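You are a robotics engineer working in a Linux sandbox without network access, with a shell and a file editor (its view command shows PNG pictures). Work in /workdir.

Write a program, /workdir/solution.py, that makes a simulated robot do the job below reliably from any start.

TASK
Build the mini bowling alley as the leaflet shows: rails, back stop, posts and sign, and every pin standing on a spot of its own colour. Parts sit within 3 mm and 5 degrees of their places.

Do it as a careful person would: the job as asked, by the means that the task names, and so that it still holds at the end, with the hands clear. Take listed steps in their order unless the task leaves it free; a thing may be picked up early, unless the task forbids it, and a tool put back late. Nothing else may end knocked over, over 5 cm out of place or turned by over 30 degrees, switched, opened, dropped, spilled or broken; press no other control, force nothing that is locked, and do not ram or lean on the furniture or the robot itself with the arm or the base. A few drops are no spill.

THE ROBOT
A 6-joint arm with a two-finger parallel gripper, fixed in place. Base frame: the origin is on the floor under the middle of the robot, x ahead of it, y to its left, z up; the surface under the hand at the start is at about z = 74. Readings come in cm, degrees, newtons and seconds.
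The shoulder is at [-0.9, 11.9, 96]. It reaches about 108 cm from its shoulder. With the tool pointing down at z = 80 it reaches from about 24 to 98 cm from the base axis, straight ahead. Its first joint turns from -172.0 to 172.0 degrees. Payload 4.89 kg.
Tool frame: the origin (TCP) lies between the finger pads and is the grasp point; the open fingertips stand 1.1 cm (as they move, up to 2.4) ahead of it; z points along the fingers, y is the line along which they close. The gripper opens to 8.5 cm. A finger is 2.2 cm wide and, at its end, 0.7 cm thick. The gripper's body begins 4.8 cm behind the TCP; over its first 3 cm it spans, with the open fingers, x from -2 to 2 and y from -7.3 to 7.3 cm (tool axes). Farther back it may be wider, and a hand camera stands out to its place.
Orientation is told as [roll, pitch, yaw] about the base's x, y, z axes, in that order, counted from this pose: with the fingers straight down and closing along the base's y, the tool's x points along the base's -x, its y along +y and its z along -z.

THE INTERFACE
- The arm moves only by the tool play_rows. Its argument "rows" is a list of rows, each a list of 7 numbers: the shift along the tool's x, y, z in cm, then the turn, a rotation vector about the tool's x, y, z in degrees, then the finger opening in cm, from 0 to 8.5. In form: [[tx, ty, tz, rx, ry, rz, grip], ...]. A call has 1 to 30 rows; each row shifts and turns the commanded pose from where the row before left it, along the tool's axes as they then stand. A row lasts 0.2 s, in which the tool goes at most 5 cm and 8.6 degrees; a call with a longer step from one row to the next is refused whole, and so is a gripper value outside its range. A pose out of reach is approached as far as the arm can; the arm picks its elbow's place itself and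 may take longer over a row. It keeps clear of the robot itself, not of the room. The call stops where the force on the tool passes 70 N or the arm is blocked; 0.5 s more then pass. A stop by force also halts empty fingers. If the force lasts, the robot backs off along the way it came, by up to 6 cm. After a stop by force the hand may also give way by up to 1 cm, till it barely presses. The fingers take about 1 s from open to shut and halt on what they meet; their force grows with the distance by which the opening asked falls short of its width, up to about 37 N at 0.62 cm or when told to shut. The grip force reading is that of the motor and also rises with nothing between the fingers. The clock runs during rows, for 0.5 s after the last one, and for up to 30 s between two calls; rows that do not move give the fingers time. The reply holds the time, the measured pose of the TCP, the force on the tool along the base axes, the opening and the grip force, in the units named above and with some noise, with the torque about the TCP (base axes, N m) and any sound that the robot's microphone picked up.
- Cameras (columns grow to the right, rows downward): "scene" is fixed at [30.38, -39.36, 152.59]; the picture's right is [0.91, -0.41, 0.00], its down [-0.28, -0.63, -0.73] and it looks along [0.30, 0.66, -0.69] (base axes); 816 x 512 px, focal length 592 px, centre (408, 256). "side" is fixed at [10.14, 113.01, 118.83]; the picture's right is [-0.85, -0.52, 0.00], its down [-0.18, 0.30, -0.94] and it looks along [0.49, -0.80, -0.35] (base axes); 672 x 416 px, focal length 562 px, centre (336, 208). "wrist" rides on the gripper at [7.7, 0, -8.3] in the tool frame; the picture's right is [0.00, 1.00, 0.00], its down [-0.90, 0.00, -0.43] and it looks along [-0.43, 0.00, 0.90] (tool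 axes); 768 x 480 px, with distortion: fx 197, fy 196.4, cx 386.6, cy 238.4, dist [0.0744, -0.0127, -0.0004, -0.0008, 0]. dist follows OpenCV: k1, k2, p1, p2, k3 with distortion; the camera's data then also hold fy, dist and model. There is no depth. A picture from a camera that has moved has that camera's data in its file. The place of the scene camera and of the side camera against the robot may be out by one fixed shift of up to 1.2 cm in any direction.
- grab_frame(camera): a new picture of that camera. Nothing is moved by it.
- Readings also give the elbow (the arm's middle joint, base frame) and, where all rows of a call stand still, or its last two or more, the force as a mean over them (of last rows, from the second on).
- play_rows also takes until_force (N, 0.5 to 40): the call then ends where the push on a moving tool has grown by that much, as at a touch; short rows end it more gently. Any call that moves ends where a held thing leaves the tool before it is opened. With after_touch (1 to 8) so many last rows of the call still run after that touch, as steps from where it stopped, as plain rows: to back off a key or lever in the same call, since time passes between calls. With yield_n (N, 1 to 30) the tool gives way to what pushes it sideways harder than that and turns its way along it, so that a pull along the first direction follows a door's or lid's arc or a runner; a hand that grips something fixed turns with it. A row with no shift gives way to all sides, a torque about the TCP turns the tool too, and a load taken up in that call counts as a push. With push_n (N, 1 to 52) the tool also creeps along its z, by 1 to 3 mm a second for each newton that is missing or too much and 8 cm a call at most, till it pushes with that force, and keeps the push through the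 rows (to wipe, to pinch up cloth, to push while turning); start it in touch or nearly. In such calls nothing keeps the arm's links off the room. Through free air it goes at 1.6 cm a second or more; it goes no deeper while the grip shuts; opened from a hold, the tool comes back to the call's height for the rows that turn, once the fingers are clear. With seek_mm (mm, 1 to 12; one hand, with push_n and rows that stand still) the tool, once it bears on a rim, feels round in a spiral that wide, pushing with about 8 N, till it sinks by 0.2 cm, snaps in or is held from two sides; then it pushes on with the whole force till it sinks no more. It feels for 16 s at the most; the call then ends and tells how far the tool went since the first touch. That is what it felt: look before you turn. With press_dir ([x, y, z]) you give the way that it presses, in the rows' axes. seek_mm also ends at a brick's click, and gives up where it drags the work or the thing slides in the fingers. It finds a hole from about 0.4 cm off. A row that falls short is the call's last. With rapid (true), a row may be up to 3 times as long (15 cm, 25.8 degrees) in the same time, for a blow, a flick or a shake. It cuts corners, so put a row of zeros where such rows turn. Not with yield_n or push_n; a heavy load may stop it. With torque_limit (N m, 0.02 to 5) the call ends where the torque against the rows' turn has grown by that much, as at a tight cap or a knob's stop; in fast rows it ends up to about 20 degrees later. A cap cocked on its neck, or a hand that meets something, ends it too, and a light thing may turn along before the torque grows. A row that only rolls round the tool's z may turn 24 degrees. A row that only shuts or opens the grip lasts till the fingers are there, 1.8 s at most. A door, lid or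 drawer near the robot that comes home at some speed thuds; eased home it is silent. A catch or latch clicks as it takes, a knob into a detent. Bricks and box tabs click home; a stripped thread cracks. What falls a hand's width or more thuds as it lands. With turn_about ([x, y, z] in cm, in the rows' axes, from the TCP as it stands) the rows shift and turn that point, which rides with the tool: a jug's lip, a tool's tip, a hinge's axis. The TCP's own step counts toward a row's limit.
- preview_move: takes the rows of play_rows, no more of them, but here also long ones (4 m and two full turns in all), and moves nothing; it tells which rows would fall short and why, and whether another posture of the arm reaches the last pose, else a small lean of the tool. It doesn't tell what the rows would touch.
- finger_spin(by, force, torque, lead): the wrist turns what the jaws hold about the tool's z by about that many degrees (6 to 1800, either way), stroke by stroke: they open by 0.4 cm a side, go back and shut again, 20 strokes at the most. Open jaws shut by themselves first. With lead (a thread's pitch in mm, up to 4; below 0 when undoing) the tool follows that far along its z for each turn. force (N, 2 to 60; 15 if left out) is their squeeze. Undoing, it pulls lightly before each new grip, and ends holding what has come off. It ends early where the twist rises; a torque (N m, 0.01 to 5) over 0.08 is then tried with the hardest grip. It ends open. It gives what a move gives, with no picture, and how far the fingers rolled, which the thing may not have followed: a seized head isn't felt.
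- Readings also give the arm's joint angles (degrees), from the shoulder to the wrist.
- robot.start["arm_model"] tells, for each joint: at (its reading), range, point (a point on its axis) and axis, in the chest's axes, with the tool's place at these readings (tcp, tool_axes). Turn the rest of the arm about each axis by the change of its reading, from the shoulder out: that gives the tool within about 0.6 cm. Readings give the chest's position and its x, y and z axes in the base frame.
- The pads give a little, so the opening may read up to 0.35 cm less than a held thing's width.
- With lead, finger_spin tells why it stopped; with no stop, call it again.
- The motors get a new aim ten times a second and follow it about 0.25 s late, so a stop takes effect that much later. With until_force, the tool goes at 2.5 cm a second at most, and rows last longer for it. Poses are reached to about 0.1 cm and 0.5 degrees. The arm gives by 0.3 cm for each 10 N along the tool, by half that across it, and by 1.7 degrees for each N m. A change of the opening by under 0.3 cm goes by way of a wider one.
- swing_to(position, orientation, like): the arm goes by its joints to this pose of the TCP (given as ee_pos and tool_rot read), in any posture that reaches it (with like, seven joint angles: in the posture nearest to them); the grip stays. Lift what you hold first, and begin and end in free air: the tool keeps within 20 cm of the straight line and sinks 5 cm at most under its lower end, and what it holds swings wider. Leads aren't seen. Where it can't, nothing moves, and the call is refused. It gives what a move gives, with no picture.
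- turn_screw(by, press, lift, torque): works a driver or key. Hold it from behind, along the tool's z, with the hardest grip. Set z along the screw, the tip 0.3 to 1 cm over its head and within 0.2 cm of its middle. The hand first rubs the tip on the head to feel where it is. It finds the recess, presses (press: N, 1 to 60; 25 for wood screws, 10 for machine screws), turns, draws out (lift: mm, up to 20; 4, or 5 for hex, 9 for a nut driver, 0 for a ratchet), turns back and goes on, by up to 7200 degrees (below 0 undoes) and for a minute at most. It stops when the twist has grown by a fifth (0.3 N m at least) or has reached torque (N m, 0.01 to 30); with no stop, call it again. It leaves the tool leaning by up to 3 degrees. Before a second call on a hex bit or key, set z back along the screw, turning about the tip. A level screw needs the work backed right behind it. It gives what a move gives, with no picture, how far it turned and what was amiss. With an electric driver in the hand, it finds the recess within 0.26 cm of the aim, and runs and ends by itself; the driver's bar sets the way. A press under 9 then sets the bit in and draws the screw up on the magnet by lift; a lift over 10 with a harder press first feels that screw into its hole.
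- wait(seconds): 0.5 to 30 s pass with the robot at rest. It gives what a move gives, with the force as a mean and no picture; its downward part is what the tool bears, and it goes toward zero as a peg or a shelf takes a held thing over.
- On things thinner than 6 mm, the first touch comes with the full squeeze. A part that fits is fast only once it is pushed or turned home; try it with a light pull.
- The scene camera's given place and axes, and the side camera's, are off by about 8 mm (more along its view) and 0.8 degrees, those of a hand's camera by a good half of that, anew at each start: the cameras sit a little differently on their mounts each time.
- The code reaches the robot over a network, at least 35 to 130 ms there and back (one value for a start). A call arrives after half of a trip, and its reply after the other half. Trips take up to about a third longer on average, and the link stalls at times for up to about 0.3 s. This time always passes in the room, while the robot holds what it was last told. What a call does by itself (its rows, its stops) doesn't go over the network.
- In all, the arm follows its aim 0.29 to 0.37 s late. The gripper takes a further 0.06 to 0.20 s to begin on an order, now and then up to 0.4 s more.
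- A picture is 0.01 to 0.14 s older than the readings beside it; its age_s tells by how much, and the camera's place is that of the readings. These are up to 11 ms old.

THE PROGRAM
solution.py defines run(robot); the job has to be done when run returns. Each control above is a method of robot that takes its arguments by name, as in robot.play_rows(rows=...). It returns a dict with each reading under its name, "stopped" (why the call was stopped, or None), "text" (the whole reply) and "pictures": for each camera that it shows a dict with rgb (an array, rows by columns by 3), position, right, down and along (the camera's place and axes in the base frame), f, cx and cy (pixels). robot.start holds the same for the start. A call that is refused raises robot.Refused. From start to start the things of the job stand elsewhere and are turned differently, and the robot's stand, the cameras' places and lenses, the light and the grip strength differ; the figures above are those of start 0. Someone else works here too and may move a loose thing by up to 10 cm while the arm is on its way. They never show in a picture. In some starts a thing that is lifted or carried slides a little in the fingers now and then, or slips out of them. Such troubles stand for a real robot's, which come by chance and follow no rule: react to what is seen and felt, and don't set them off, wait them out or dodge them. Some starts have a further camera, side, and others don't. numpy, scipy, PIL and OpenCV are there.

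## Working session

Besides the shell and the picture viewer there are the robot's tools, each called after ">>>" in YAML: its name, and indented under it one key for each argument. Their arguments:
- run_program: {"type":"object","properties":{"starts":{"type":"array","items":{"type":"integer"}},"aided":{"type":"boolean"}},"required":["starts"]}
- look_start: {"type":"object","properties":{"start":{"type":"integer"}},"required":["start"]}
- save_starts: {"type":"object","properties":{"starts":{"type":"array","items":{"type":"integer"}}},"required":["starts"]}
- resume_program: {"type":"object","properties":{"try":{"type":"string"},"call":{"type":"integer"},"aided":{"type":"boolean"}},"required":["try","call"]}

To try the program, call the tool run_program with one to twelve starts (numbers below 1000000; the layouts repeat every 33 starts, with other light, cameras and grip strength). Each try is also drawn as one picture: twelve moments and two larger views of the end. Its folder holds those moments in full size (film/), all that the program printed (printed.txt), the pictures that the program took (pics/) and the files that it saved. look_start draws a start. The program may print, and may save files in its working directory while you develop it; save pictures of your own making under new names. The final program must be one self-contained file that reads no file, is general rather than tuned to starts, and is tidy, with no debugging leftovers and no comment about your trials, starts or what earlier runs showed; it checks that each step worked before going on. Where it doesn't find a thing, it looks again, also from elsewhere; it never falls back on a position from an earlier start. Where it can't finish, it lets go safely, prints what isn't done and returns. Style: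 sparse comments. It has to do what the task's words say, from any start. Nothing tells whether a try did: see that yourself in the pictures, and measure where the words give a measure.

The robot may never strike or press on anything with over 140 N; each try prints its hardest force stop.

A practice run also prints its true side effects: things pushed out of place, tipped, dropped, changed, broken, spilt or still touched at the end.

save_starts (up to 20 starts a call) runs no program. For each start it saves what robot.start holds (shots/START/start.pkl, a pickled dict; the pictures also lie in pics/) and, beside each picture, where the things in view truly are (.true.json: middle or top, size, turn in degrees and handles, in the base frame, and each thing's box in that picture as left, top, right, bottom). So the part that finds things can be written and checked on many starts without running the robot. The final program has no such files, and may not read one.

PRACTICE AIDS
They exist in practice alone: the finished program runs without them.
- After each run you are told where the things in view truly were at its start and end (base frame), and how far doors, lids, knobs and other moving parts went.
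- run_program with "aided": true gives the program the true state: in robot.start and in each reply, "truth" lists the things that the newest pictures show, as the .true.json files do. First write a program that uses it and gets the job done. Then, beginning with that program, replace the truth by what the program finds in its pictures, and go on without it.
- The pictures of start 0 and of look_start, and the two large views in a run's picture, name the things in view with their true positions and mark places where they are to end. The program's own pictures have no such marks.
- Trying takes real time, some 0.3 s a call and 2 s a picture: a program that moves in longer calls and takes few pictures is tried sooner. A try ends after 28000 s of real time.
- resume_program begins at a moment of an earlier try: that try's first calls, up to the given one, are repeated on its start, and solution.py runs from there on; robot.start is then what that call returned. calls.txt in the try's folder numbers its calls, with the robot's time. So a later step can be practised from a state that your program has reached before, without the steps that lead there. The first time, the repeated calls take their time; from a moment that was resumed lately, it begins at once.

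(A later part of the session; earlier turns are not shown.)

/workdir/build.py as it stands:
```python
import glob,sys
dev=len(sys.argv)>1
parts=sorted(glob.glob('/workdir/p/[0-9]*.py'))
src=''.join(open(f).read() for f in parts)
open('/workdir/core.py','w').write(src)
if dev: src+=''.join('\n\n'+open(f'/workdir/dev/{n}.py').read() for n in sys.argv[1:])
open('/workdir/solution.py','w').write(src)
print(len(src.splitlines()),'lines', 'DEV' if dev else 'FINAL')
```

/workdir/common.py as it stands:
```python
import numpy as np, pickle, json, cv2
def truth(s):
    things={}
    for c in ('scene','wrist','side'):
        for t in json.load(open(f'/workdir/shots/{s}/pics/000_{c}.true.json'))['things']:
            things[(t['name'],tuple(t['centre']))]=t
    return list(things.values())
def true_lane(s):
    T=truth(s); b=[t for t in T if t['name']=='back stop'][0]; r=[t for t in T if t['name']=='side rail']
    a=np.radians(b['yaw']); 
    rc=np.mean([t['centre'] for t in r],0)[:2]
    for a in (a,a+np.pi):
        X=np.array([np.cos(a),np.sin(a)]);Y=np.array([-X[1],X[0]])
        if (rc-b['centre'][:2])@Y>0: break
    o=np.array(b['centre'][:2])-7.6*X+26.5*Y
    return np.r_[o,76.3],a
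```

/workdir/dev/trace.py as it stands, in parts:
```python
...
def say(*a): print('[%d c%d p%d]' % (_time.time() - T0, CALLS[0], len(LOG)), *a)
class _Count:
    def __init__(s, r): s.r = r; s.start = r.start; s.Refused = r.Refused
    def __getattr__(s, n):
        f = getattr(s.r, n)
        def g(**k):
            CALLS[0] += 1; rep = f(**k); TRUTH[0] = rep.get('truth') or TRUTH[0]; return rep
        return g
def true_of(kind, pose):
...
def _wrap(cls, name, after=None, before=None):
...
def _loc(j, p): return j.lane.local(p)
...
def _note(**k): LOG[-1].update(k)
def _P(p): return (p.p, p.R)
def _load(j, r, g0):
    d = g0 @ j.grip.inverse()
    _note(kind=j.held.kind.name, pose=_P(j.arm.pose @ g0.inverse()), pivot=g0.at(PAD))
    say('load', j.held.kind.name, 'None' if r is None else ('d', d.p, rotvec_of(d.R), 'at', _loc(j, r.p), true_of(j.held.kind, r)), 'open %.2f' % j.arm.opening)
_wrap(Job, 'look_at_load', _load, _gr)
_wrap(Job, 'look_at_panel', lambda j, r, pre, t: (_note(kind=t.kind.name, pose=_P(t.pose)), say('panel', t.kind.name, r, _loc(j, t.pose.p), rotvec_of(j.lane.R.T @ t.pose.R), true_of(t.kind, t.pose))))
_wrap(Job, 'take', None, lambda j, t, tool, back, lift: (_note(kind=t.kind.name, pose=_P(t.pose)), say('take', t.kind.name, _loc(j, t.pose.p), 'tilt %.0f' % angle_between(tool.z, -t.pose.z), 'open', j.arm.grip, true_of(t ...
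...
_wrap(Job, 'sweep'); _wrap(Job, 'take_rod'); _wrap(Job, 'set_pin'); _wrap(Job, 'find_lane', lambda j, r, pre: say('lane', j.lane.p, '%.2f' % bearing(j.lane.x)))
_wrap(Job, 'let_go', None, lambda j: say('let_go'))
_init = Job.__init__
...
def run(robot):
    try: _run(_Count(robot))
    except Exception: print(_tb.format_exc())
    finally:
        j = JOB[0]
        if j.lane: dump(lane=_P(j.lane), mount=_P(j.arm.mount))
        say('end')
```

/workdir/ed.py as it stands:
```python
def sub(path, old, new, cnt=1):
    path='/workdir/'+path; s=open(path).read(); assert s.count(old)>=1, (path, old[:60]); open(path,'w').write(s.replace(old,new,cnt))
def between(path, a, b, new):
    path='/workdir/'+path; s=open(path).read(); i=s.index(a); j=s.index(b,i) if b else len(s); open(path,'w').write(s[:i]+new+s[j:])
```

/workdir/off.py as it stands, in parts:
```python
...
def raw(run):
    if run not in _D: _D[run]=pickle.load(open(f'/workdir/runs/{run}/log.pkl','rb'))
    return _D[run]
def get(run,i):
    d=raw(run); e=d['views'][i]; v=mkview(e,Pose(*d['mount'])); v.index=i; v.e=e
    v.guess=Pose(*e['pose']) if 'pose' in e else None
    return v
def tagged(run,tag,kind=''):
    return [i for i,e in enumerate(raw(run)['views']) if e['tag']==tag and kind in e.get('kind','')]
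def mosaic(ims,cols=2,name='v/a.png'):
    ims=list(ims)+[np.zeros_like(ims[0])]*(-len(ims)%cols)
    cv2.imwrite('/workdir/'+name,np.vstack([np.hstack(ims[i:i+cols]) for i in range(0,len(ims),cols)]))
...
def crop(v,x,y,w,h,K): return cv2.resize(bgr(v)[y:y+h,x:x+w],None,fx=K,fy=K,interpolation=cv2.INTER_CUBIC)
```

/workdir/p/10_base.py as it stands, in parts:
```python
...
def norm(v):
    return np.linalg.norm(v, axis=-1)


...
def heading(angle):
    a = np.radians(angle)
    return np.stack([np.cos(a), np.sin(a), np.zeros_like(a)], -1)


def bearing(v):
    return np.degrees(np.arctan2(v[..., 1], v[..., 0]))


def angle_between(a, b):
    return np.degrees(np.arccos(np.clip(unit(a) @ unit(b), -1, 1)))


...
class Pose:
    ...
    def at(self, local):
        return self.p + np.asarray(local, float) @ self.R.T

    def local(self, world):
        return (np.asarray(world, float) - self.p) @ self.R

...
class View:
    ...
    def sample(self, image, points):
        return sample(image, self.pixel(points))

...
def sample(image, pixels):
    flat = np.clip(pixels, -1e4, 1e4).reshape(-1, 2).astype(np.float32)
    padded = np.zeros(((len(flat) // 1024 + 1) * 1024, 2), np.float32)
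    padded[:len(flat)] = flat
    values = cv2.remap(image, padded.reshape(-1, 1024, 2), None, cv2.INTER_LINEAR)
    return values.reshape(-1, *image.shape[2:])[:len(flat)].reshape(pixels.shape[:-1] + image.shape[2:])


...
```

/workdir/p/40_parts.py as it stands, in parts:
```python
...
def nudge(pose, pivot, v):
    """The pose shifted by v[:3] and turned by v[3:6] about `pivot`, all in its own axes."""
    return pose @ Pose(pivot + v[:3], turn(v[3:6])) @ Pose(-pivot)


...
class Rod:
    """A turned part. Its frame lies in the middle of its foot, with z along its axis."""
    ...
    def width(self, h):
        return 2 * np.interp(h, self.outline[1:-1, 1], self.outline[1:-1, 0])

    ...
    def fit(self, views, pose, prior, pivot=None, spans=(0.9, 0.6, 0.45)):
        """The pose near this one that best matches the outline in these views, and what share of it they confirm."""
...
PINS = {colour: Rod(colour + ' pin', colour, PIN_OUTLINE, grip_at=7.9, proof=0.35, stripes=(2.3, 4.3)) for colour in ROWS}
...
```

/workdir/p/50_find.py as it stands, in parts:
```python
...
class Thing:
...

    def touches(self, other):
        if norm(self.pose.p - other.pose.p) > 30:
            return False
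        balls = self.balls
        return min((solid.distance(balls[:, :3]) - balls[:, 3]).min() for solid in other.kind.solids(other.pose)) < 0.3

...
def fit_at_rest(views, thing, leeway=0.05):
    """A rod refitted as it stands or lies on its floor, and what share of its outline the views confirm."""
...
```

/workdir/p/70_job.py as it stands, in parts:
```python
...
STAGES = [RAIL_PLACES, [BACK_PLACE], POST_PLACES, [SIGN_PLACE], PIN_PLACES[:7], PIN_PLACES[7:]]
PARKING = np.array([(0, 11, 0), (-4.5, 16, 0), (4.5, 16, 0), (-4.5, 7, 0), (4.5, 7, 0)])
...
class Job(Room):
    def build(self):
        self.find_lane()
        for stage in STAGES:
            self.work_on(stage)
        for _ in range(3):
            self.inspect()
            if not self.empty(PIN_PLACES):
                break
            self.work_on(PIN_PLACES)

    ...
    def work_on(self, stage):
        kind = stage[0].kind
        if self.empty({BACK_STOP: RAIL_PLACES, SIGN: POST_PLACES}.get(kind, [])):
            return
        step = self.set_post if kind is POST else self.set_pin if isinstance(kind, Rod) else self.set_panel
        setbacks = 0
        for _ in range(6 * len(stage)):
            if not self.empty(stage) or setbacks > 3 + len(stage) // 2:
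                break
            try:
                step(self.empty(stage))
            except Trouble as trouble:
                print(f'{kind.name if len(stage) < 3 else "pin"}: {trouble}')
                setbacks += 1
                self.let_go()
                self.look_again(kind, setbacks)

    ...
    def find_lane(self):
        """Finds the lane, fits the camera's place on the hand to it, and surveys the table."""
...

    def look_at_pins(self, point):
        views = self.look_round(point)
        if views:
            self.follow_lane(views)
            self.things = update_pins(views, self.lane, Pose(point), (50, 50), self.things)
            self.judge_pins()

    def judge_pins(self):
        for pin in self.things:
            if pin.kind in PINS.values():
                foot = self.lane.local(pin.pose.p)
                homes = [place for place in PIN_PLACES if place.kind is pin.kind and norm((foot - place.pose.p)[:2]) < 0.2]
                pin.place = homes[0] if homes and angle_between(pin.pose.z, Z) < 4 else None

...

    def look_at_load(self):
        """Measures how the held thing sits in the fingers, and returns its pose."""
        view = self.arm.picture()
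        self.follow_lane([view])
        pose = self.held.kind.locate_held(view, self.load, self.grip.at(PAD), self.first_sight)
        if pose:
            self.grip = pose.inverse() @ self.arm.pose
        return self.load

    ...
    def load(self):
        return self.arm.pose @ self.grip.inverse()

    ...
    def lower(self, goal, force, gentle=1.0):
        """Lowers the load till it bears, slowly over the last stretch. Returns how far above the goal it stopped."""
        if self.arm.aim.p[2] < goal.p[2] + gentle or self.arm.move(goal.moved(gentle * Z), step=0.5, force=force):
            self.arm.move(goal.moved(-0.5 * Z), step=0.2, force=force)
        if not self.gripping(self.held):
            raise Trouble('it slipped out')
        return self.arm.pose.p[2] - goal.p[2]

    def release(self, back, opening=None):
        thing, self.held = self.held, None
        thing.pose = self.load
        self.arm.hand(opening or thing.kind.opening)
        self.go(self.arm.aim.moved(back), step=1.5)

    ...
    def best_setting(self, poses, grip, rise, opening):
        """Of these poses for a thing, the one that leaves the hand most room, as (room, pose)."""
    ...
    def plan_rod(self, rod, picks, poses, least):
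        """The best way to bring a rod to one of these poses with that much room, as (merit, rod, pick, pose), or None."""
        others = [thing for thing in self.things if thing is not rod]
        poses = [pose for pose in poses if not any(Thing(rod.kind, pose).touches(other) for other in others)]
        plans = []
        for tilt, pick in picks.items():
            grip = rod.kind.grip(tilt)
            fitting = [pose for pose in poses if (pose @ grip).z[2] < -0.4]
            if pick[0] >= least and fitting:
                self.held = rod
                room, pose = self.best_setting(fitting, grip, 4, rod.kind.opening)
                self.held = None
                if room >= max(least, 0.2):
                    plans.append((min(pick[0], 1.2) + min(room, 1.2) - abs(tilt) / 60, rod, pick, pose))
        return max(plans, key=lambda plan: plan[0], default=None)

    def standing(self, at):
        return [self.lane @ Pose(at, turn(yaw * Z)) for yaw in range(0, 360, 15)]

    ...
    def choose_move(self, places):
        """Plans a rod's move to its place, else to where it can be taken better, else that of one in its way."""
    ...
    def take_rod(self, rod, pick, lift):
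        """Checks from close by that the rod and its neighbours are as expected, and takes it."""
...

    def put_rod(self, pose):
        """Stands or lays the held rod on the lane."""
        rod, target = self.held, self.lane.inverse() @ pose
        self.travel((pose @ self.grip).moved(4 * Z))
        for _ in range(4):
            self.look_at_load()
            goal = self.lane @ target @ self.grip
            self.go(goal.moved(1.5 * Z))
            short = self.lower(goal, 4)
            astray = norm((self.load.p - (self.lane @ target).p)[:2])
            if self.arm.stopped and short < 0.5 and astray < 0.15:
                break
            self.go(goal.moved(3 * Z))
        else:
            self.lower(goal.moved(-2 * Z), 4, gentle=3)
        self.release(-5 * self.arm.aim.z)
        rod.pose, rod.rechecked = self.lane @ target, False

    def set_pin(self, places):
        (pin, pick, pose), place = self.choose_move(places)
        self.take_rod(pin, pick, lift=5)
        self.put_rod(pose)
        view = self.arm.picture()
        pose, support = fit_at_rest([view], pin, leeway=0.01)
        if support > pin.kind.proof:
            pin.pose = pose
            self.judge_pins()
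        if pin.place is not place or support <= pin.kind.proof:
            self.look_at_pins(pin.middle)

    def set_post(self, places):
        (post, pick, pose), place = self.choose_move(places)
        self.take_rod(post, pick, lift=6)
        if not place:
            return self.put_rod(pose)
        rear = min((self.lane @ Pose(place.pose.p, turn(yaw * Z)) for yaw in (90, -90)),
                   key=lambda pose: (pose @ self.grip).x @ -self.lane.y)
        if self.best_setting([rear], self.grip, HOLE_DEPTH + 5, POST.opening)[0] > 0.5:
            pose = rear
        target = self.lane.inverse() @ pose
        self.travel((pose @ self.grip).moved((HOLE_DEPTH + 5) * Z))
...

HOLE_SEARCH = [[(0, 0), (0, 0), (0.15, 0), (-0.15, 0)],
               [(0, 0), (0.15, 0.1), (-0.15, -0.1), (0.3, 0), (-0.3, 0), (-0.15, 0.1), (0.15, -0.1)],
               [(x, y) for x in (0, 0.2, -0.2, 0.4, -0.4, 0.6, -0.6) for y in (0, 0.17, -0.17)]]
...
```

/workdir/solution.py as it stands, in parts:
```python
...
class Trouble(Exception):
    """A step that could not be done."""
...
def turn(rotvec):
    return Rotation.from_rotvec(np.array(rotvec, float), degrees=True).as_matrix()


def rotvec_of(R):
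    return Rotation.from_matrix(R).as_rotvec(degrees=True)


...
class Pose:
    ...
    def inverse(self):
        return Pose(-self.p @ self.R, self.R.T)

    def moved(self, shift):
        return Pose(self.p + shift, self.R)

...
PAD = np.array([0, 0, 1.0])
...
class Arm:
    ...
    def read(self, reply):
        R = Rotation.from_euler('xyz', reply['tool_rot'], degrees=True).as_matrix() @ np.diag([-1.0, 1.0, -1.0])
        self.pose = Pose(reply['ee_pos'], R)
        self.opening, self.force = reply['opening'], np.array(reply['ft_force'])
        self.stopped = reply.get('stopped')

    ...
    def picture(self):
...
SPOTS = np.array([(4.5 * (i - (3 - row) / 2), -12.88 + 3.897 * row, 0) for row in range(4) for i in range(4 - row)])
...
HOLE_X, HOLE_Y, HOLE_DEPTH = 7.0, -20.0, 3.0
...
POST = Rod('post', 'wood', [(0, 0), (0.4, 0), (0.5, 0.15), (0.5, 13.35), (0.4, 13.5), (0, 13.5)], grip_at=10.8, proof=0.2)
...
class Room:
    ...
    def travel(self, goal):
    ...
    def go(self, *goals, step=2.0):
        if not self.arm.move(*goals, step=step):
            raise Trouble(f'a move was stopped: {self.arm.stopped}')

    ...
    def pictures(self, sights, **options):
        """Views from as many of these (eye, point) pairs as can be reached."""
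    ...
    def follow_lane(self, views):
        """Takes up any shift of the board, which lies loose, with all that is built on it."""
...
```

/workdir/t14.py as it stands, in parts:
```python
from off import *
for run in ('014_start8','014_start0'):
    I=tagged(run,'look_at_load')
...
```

```bash
cd /workdir && python build.py >/dev/null && cat > t15.py <<'EOF'
from off import *
ims=[]
for run in ('014_start8','014_start0'):
    I=tagged(run,'look_at_load')
    I=[i for i in I if i-1 not in I and 'rail' not in raw(run)['views'][i]['kind']]
    seen={}
    for i in I:
        v=get(run,i); name=v.e['kind']; g=v.guess; tau=round(np.degrees(np.arctan2(-g.z@v.tool.x,-g.z@v.tool.z))/15)*15
        if seen.get((name,tau),0)>=1: continue
        seen[name,tau]=seen.get((name,tau),0)+1
        im=crop(v,386-60,70,120,240,2); cv2.putText(im,f'{i} {name[:4]} {tau}',(2,14),0,0.5,(0,255,255),1); ims.append(im)
print(len(ims)); mosaic(ims[:14],7)
EOF
python t15.py
```

```text
13
```

View /workdir/v/a.png

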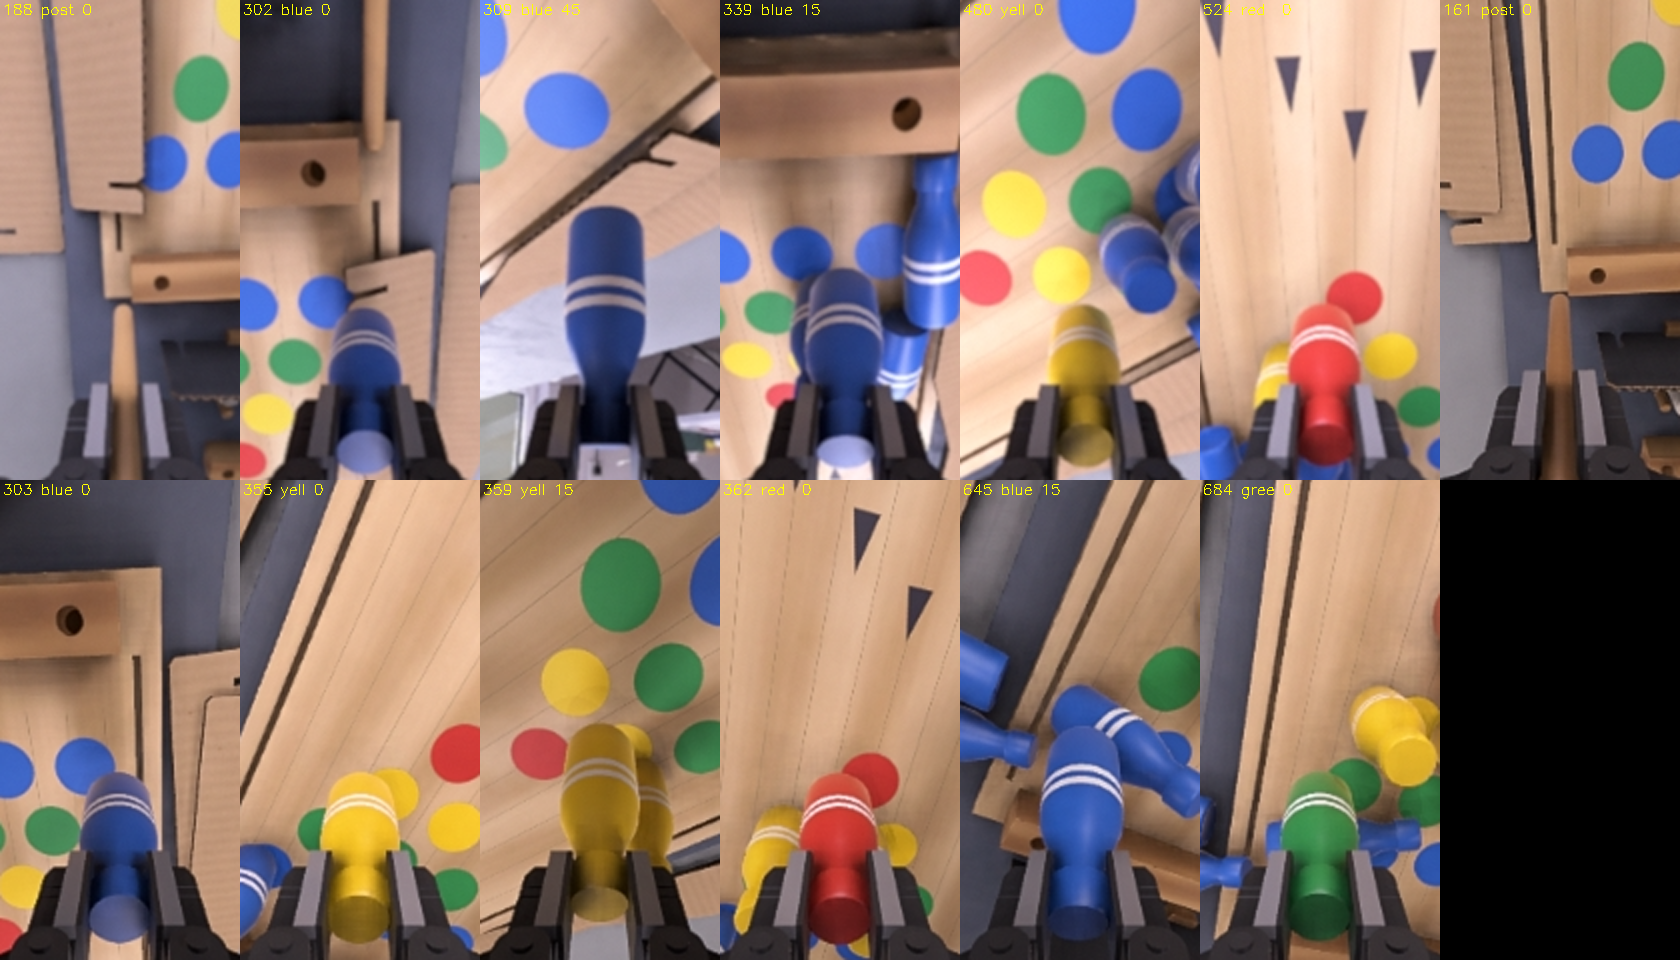

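```bash
cd /workdir && cat > t16.py <<'EOF'
from off import *
for run,i in (('014_start8',309),('014_start8',339),('014_start8',302),('014_start8',480),('014_start0',645),('014_start0',359),('014_start0',684),('014_start0',362)):
    v=get(run,i); g=v.guess; K=PINS['red']
    h=np.arange(2.2,4.6,0.1); az=bearing(g.local(v.pose.p))+np.array([-20,0,20])
    pts=g.at(heading(az)[None]*K.width(h)[:,None,None]/2+h[:,None,None]*Z)
    w=np.log(v.sample(v.rgb,pts).min(-1)+8).mean(1)
    print(i,v.e['kind'][:3],np.round((w-np.median(w))*10).astype(int))
print(h)
EOF
python t16.py
```

```text
309 blu [-1 -1 -1 -1 -1 -1 -1  2  7  9  9  9  4  0  0  6  9  9  9  5 -1 -2 -2 -2]
339 blu [-4 -4 -4 -3  0  2  5  5  5  3  0 -1  1  4  5  5  4  1 -2 -5 -6 -6 -6 -6]
302 blu [-4 -4 -4 -4 -2 -1  0  2  2  3  2  1  0  0  1  2  3  2  1 -1 -4 -6 -7 -7]
480 yel [-5 -5 -4 -3 -2  0  1  1  2  2  1  1  1  1  2  2  2  0 -1 -4 -6 -8 -8 -9]
645 blu [-5 -5 -5 -5 -2  1  6  7  7  6  2 -1 -1  3  7  8  8  5  1 -4 -5 -5 -5 -5]
359 yel [-2  1  4  6  6  5  2  0  0  3  5  6  6  3 -1 -4 -6 -7 -7 -7 -7 -7 -7 -7]
684 gre [-4 -3  0  2  3  5  4  3  1  0  0  3  5  5  5  2 -1 -3 -5 -5 -5 -5 -5 -5]
362 red [-6 -6 -5 -5 -1  1  4  5  5  3  1 -1  1  3  5  6  4  1 -2 -6 -7 -7 -7 -7]
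[2.2 2.3 2.4 2.5 2.6 2.7 2.8 2.9 3.  3.1 3.2 3.3 3.4 3.5 3.6 3.7 3.8 3.9 4.  4.1 4.2 4.3 4.4 4.5]
```

```bash
cd /workdir && python - <<'EOF'
from ed import between as B, sub as S
P='p/40_parts.py'
B(P,'    def locate_held(self, view, pose, pivot):','    def cover','''    def locate_held(self, view, pose, pivot, first):
        """The pose in the fingers, in which the part may have turned a little about the pads, or None."""
        pose, support = self.fit([view], pose, (0.2, 0.08, 0.03, 0.5, 2.0), pivot)
        return pose if support > 0.5 else None

''')
S(P,'''class Panel:''','''class Pin(Rod):
    RINGS = np.array([2.55, 3.05, 3.45, 3.8, 4.3])

    def locate_held(self, view, pose, pivot, first):
        """The pose in the fingers, told by the two white rings, or None. Small turns are left to the touch and to a later look."""
        pitches, scores = np.arange(-100, 100, 0.5), []
        for pitch in pitches:
            guess = nudge(pose, pivot, np.r_[0, 0, 0, pitch * Y])
            around = heading(bearing(guess.local(view.pose.p)) + np.arange(-40, 41, 10))
            colours = view.sample(view.rgb, guess.at(self.radius * around + self.RINGS[:, None, None] * Z))
            white = np.log(colours.min(-1) + 8).mean(1)
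            scores.append(white[1::2].min() - white[::2].mean() - np.ptp(white[::2]) / 3)
        scores = np.array(scores)
        if scores[np.abs(pitches) < 7].max() > max(0.08, 0.6 * scores.max()):
            return pose
        return nudge(pose, pivot, np.r_[0, 0, 0, pitches[np.argmax(scores)] * Y]) if scores.max() > 0.2 else None


class Panel:''')
S(P,"PINS = {colour: Rod(","PINS = {colour: Pin(")
EOF
python build.py > /dev/null; cat > t14.py <<'EOF'
from off import *
for run in ('014_start8','014_start0'):
    I=tagged(run,'look_at_load')
    I=[i for i in I if i-1 not in I and 'pin' in raw(run)['views'][i]['kind']]
    out=[]
    for i in I:
        v=get(run,i); name=v.e['kind']; kind=PINS[name.split()[0]]
        g=v.guess; pivot=v.e['pivot']; tau=np.degrees(np.arctan2(-g.z@v.tool.x,-g.z@v.tool.z))
        c=g.at(kind.length/2*Z); t=min([t for t in v.truth if name.split()[0] in t['name']] or [None],key=lambda t:t and norm(c-t['centre']))
        t0=time.time(); p=kind.locate_held(v,g,pivot,None); t0=time.time()-t0
        g2=nudge(g,pivot,np.r_[0,0,0,0,25,0]); p2=kind.locate_held(v,g2,pivot,None)
        out.append('%d %s t%.0f true %s got %s / %s'%(i,name[:1],tau,t and t['tilt'],p and round(angle_between(p.z,g.z)),p2 and round(angle_between(p2.z,g.z))))
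    print(' | '.join(out), t0)
EOF
python t14.py
```

```text
302 b t-0 true 1 got 0 / 0 | 309 b t45 true 1 got 0 / 3 | 316 b t-0 true 0 got 0 / 0 | 324 b t-0 true 21 got None / None | 331 b t-0 true 0 got 0 / 0 | 339 b t15 true 0 got 0 / 2 | 354 b t-0 true 0 got 0 / 2 | 393 b t45 true 1 got 0 / 5 | 439 b t0 true 2 got 0 / 1 | 480 y t-0 true 0 got 0 / None | 492 y t0 true 1 got 0 / None | 499 y t-1 true 0 got 0 / None | 514 y t-0 true 1 got 0 / None | 521 y t0 true 1 got 0 / 0 | 524 r t-0 true 0 got 0 / 0 | 531 r t-0 true 1 got 0 / 0 | 538 y t0 true 1 got 0 / 1 | 541 r t-0 true 0 got 0 / 0 | 549 r t-0 true 1 got 0 / 1 | 556 r t0 true 1 got 0 / 0 0.30329442024230957
303 b t-0 true 1 got 0 / 1 | 333 b t0 true 0 got None / 25 | 355 y t-0 true 0 got 0 / 1 | 359 y t15 true 1 got 0 / 5 | 362 r t-0 true 1 got 0 / 0 | 398 r t-0 true 0 got 0 / 1 | 405 r t0 true 1 got 0 / 0 | 412 r t-0 true 1 got 0 / 1 | 422 y t-0 true 0 got 0 / 0 | 425 y t-0 true 0 got 0 / 0 | 431 r t-0 true 1 got 0 / 0 | 438 y t0 true 0 got 0 / 0 | 448 y t0 true 0 got 0 / 0 | 456 y t0 true 0 got 0 / 0 | 459 y t0 true 0 got 0 / 90 | 462 r t-0 true 1 got 0 / 0 | 469 r t0 true 1 got 0 / 0 | 476 r t-0 true 0 got 0 / 0 | 486 r t0 true 0 got 0 / 0 | 497 b t0 true 0 got 0 / 1 | 507 b t0 true 1 got 0 / 2 | 522 b t0 true 1 got 0 / 0 | 537 b t-0 true 0 got 0 / 0 | 586 b t0 true 3 got 0 / 5 | 645 b t15 true 4 got 0 / 1 | 675 b t15 true 1 got 0 / 0 | 684 g t-0 true 1 got 0 / 2 | 691 g t0 true 1 got 0 / 0 | 716 g t-0 true 1 got 0 / 5 | 726 g t0 true 1 got 0 / 0 | 736 g t0 true 1 got 0 / 1 | 743 g t-0 true 0 got 0 / 0 | 758 g t0 true 1 got 0 / 0 | 765 g t-0 true 1 got 0 / 0 | 780 g t0 true 1 got 0 / 0 | 787 g t-0 true 0 got 0 / 0 | 802 g t-0 true 1 got 0 / 0 | 809 g t-0 true 0 got 0 / 0 | 819 g t0 true 1 got 0 / 0 | 827 g t0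 true 1 got 0 / 0 0.12898683547973633
```

```bash
cd /workdir && python - <<'EOF'
from ed import between as B, sub as S
J='p/70_job.py'
B(J,'    def put_rod','HOLE_SEARCH = ','''    def put_rod(self, pose):
        """Stands or lays the held rod on the lane."""
        rod, grip = self.held, self.grip
        if not rod.upright:
            self.travel((pose @ grip).moved(10 * Z))
            self.look_at_load()
            if angle_between(grip.z, self.grip.z) > 5:
                pose = self.other_setting(pose)
        target = self.lane.inverse() @ pose
        goal = pose @ self.grip
        self.travel(goal.moved(3 * Z))
        for attempt in range(4):
            short = self.lower(goal, 4)
            if not self.arm.stopped:
                self.lower(goal.moved(-1.5 * Z), 4)
            if short > 2:
                raise Trouble('something is in its way')
            if norm((self.load.p - pose.p)[:2]) < 0.14 or attempt == 3:
                break
            self.go(goal.moved((short + 0.8) * Z))
        self.release(-5 * self.arm.aim.z)
        rod.pose, rod.rechecked = self.lane @ target, False

    def other_setting(self, pose):
        """A pose at the same place, or else a free one, that suits the way the rod now sits in the fingers."""
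        for at in [self.lane.local(pose.p) * [1, 1, 0], *PARKING]:
            poses = self.free(self.held, self.standing(at))
            room, pose = self.best_setting(poses, self.grip, 4, self.held.kind.opening) if poses else (0, None)
            if room > 0.2:
                return pose
        raise Trouble('it has turned in the fingers')

    def set_pin(self, places):
        (pin, pick, pose), place = self.choose_move(places)
        self.take_rod(pin, pick, lift=5)
        self.put_rod(pose)
        view = self.arm.picture()
        pose, support = fit_at_rest([view], pin, leeway=0.01)
        if support > pin.kind.proof:
            pin.pose = pose
            self.judge_pins()
        if pin.place is not place or support <= pin.kind.proof:
            self.look_at_pins(pin.middle)

    def set_post(self, places):
        (post, pick, pose), place = self.choose_move(places)
        self.take_rod(post, pick, lift=6)
        if not place:
            return self.put_rod(pose)
        # From the lane's side, the camera sees the post's foot against the mat.
        facing = max((self.lane @ Pose(place.pose.p, turn(yaw * Z)) for yaw in (90, -90)),
                     key=lambda pose: (pose @ self.grip).x @ self.lane.y)
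        if self.best_setting([facing], self.grip, HOLE_DEPTH + 5, POST.opening)[0] > 0.5:
            pose = facing
        target = self.lane.inverse() @ pose
        for shifts in HOLE_SEARCH:
            self.travel((self.lane @ target @ self.grip).moved((HOLE_DEPTH + 5) * Z))
            self.look_at_load()
            for shift in shifts:
                goal = self.lane @ target @ Pose((*shift, 0)) @ self.grip
                if self.arm.aim.p[2] < goal.p[2] + HOLE_DEPTH + 3:
                    self.go(goal.moved((HOLE_DEPTH + 0.6) * Z))
                short = self.lower(goal.moved((HOLE_DEPTH - 0.8) * Z), 4, gentle=1.4) - 0.8
                if short < -0.6 and self.lower(goal, 8) < 1.2:
                    post.place = place
                    self.release(7 * Z)
                    post.pose = self.lane @ place.pose
                    return
                self.go(self.arm.aim.moved(max(0.6, 0.6 - short) * Z))
                if short > 0.35:
                    self.grip = self.grip.moved(short * Z)
                    break
        raise Trouble('it does not go into its hole')


''')
S(J,'''        others = [thing for thing in self.things if thing is not rod]
        poses = [pose for pose in poses if not any(Thing(rod.kind, pose).touches(other) for other in others)]
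        plans = []
''','''        poses, plans = self.free(rod, poses), []
''')
S(J,'''    def standing(self, at):''','''    def free(self, rod, poses):
        others = [thing for thing in self.things if thing is not rod]
        return [pose for pose in poses if not any(Thing(rod.kind, pose).touches(other) for other in others)]

    def standing(self, at):''')
S(J,'''        for stage in STAGES:
            self.work_on(stage)
''','''        for stage in STAGES:
            self.work_on(stage)
''')
S(J,'''        setbacks = 0
        for _ in range(6''','''        setbacks = 0
        if stage is STAGES[4]:
            self.look_at_lane()
        for _ in range(6''')
S(J,'''    def look_at_pins(self, point):''','''    def look_at_lane(self):
        hub = self.lane.at(SPOTS.mean(0))
        for eye in ((0, 6, 24), (0, 14, 26), (-6, 8, 30)):
            if self.follow_lane(self.pictures([(hub + self.lane.R @ eye, hub)])):
                return

    def look_at_pins(self, point):''')
S(J,"HOLE_SEARCH = [[(0, 0), (0, 0), (0.15, 0), (-0.15, 0)],\n","HOLE_SEARCH = [[(0, 0), (0, 0), (0, 0)], [(0, 0), (0.15, 0), (-0.15, 0)],\n")
S('p/50_find.py','''    def touches(self, other):
        if norm(self.pose.p - other.pose.p) > 30:
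''','''    def touches(self, other):
        if norm(self.pose.p - other.pose.p) > 30:
''')
# dev
D='dev/trace.py'
S(D,'''            CALLS[0] += 1; rep''','''            if CALLS[0] > LIMIT[0]: raise Abort('call limit')
            CALLS[0] += 1; rep''')
S(D,"class _Count:","class Abort(BaseException): pass\nLIMIT = [900, 3]\nclass _Count:")
S(D,"    except Exception: print","    except Abort as a: say('ABORT', a)\n    except Exception: print")
B(D,"def _load(","_wrap(Job, 'look_at_panel'",'''def _load(j, r, g0):
    d = g0 @ j.grip.inverse()
    _note(kind=j.held.kind.name, pose=_P(j.arm.pose @ g0.inverse()), pivot=g0.at(PAD), first=j.first_sight[0].index, first_pose=_P(j.first_sight[1]))
    say('load', j.held.kind.name, 'None' if g0 is j.grip else 'd %s %s' % (d.p, rotvec_of(d.R)), 'at', _loc(j, r.p), true_of(j.held.kind, r))
_wrap(Job, 'look_at_load', _load, _gr)
''')
S(D,"_wrap(Job, 'let_go', None, lambda j: say('let_go'))",'''def _lg(j):
    say('let_go'); LIMIT[1] -= 1
    if LIMIT[1] < 0: raise Abort('troubles')
_wrap(Job, 'let_go', None, _lg)
def _panel_pre(j, t): return t.pose
''')
S(D,"_wrap(Job, 'look_at_panel', lambda j, r, pre, t: (_note(kind=t.kind.name, pose=_P(t.pose)), say('panel', t.kind.name, r, _loc(j, t.pose.p), rotvec_of(j.lane.R.T @ t.pose.R), true_of(t.kind, t.pose))))",
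"""_wrap(Job, 'look_at_panel', lambda j, r, pre, t: say('panel', t.kind.name, r, _loc(j, t.pose.p), 'yaw %.1f' % (bearing(t.pose.x) - bearing(j.lane.x)), true_of(t.kind, t.pose)))
_locate = Panel.locate
def _ploc(k, view, pose): LOG[view.index].update(kind=k.name, pose=_P(pose)); return _locate(k, view, pose)
Panel.locate = _ploc""")
open('dev/panels.py','w').write('''def _build(self):
    self.find_lane()
    for stage in STAGES[:4]:
        self.work_on(stage)
Job.build = _build
LIMIT[:] = 330, 1
''')
EOF
sed -i 's/_note(kind=t.kind.name, pose=_P(t.pose)), say(.take./_note(kind=t.kind.name, pose=_P(t.pose)) if isinstance(t.kind, Rod) else 0, say("take"/' dev/trace.py
python build.py log trace panels && python -c "import ast;ast.parse(open('solution.py').read())" && grep -n "grip.moved" p/70_job.py
```

```text
1737 lines DEV
500:                    self.grip = self.grip.moved(short * Z)
```

```bash
cd /workdir && python - <<'EOF'
from ed import between as B, sub as S
S('p/70_job.py',"                if short < -0.6 and self.lower(goal, 8) < 1.2:\n","                if short < -0.6:\n                    self.lower(goal, 10)\n")
S('p/70_job.py',"self.go(self.arm.aim.moved(max(0.6, 0.6 - short) * Z))","self.go(self.arm.aim.moved((0.6 - min(short, 0)) * Z))")
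EOF
python build.py log trace panels
```

```text
1738 lines DEV
```

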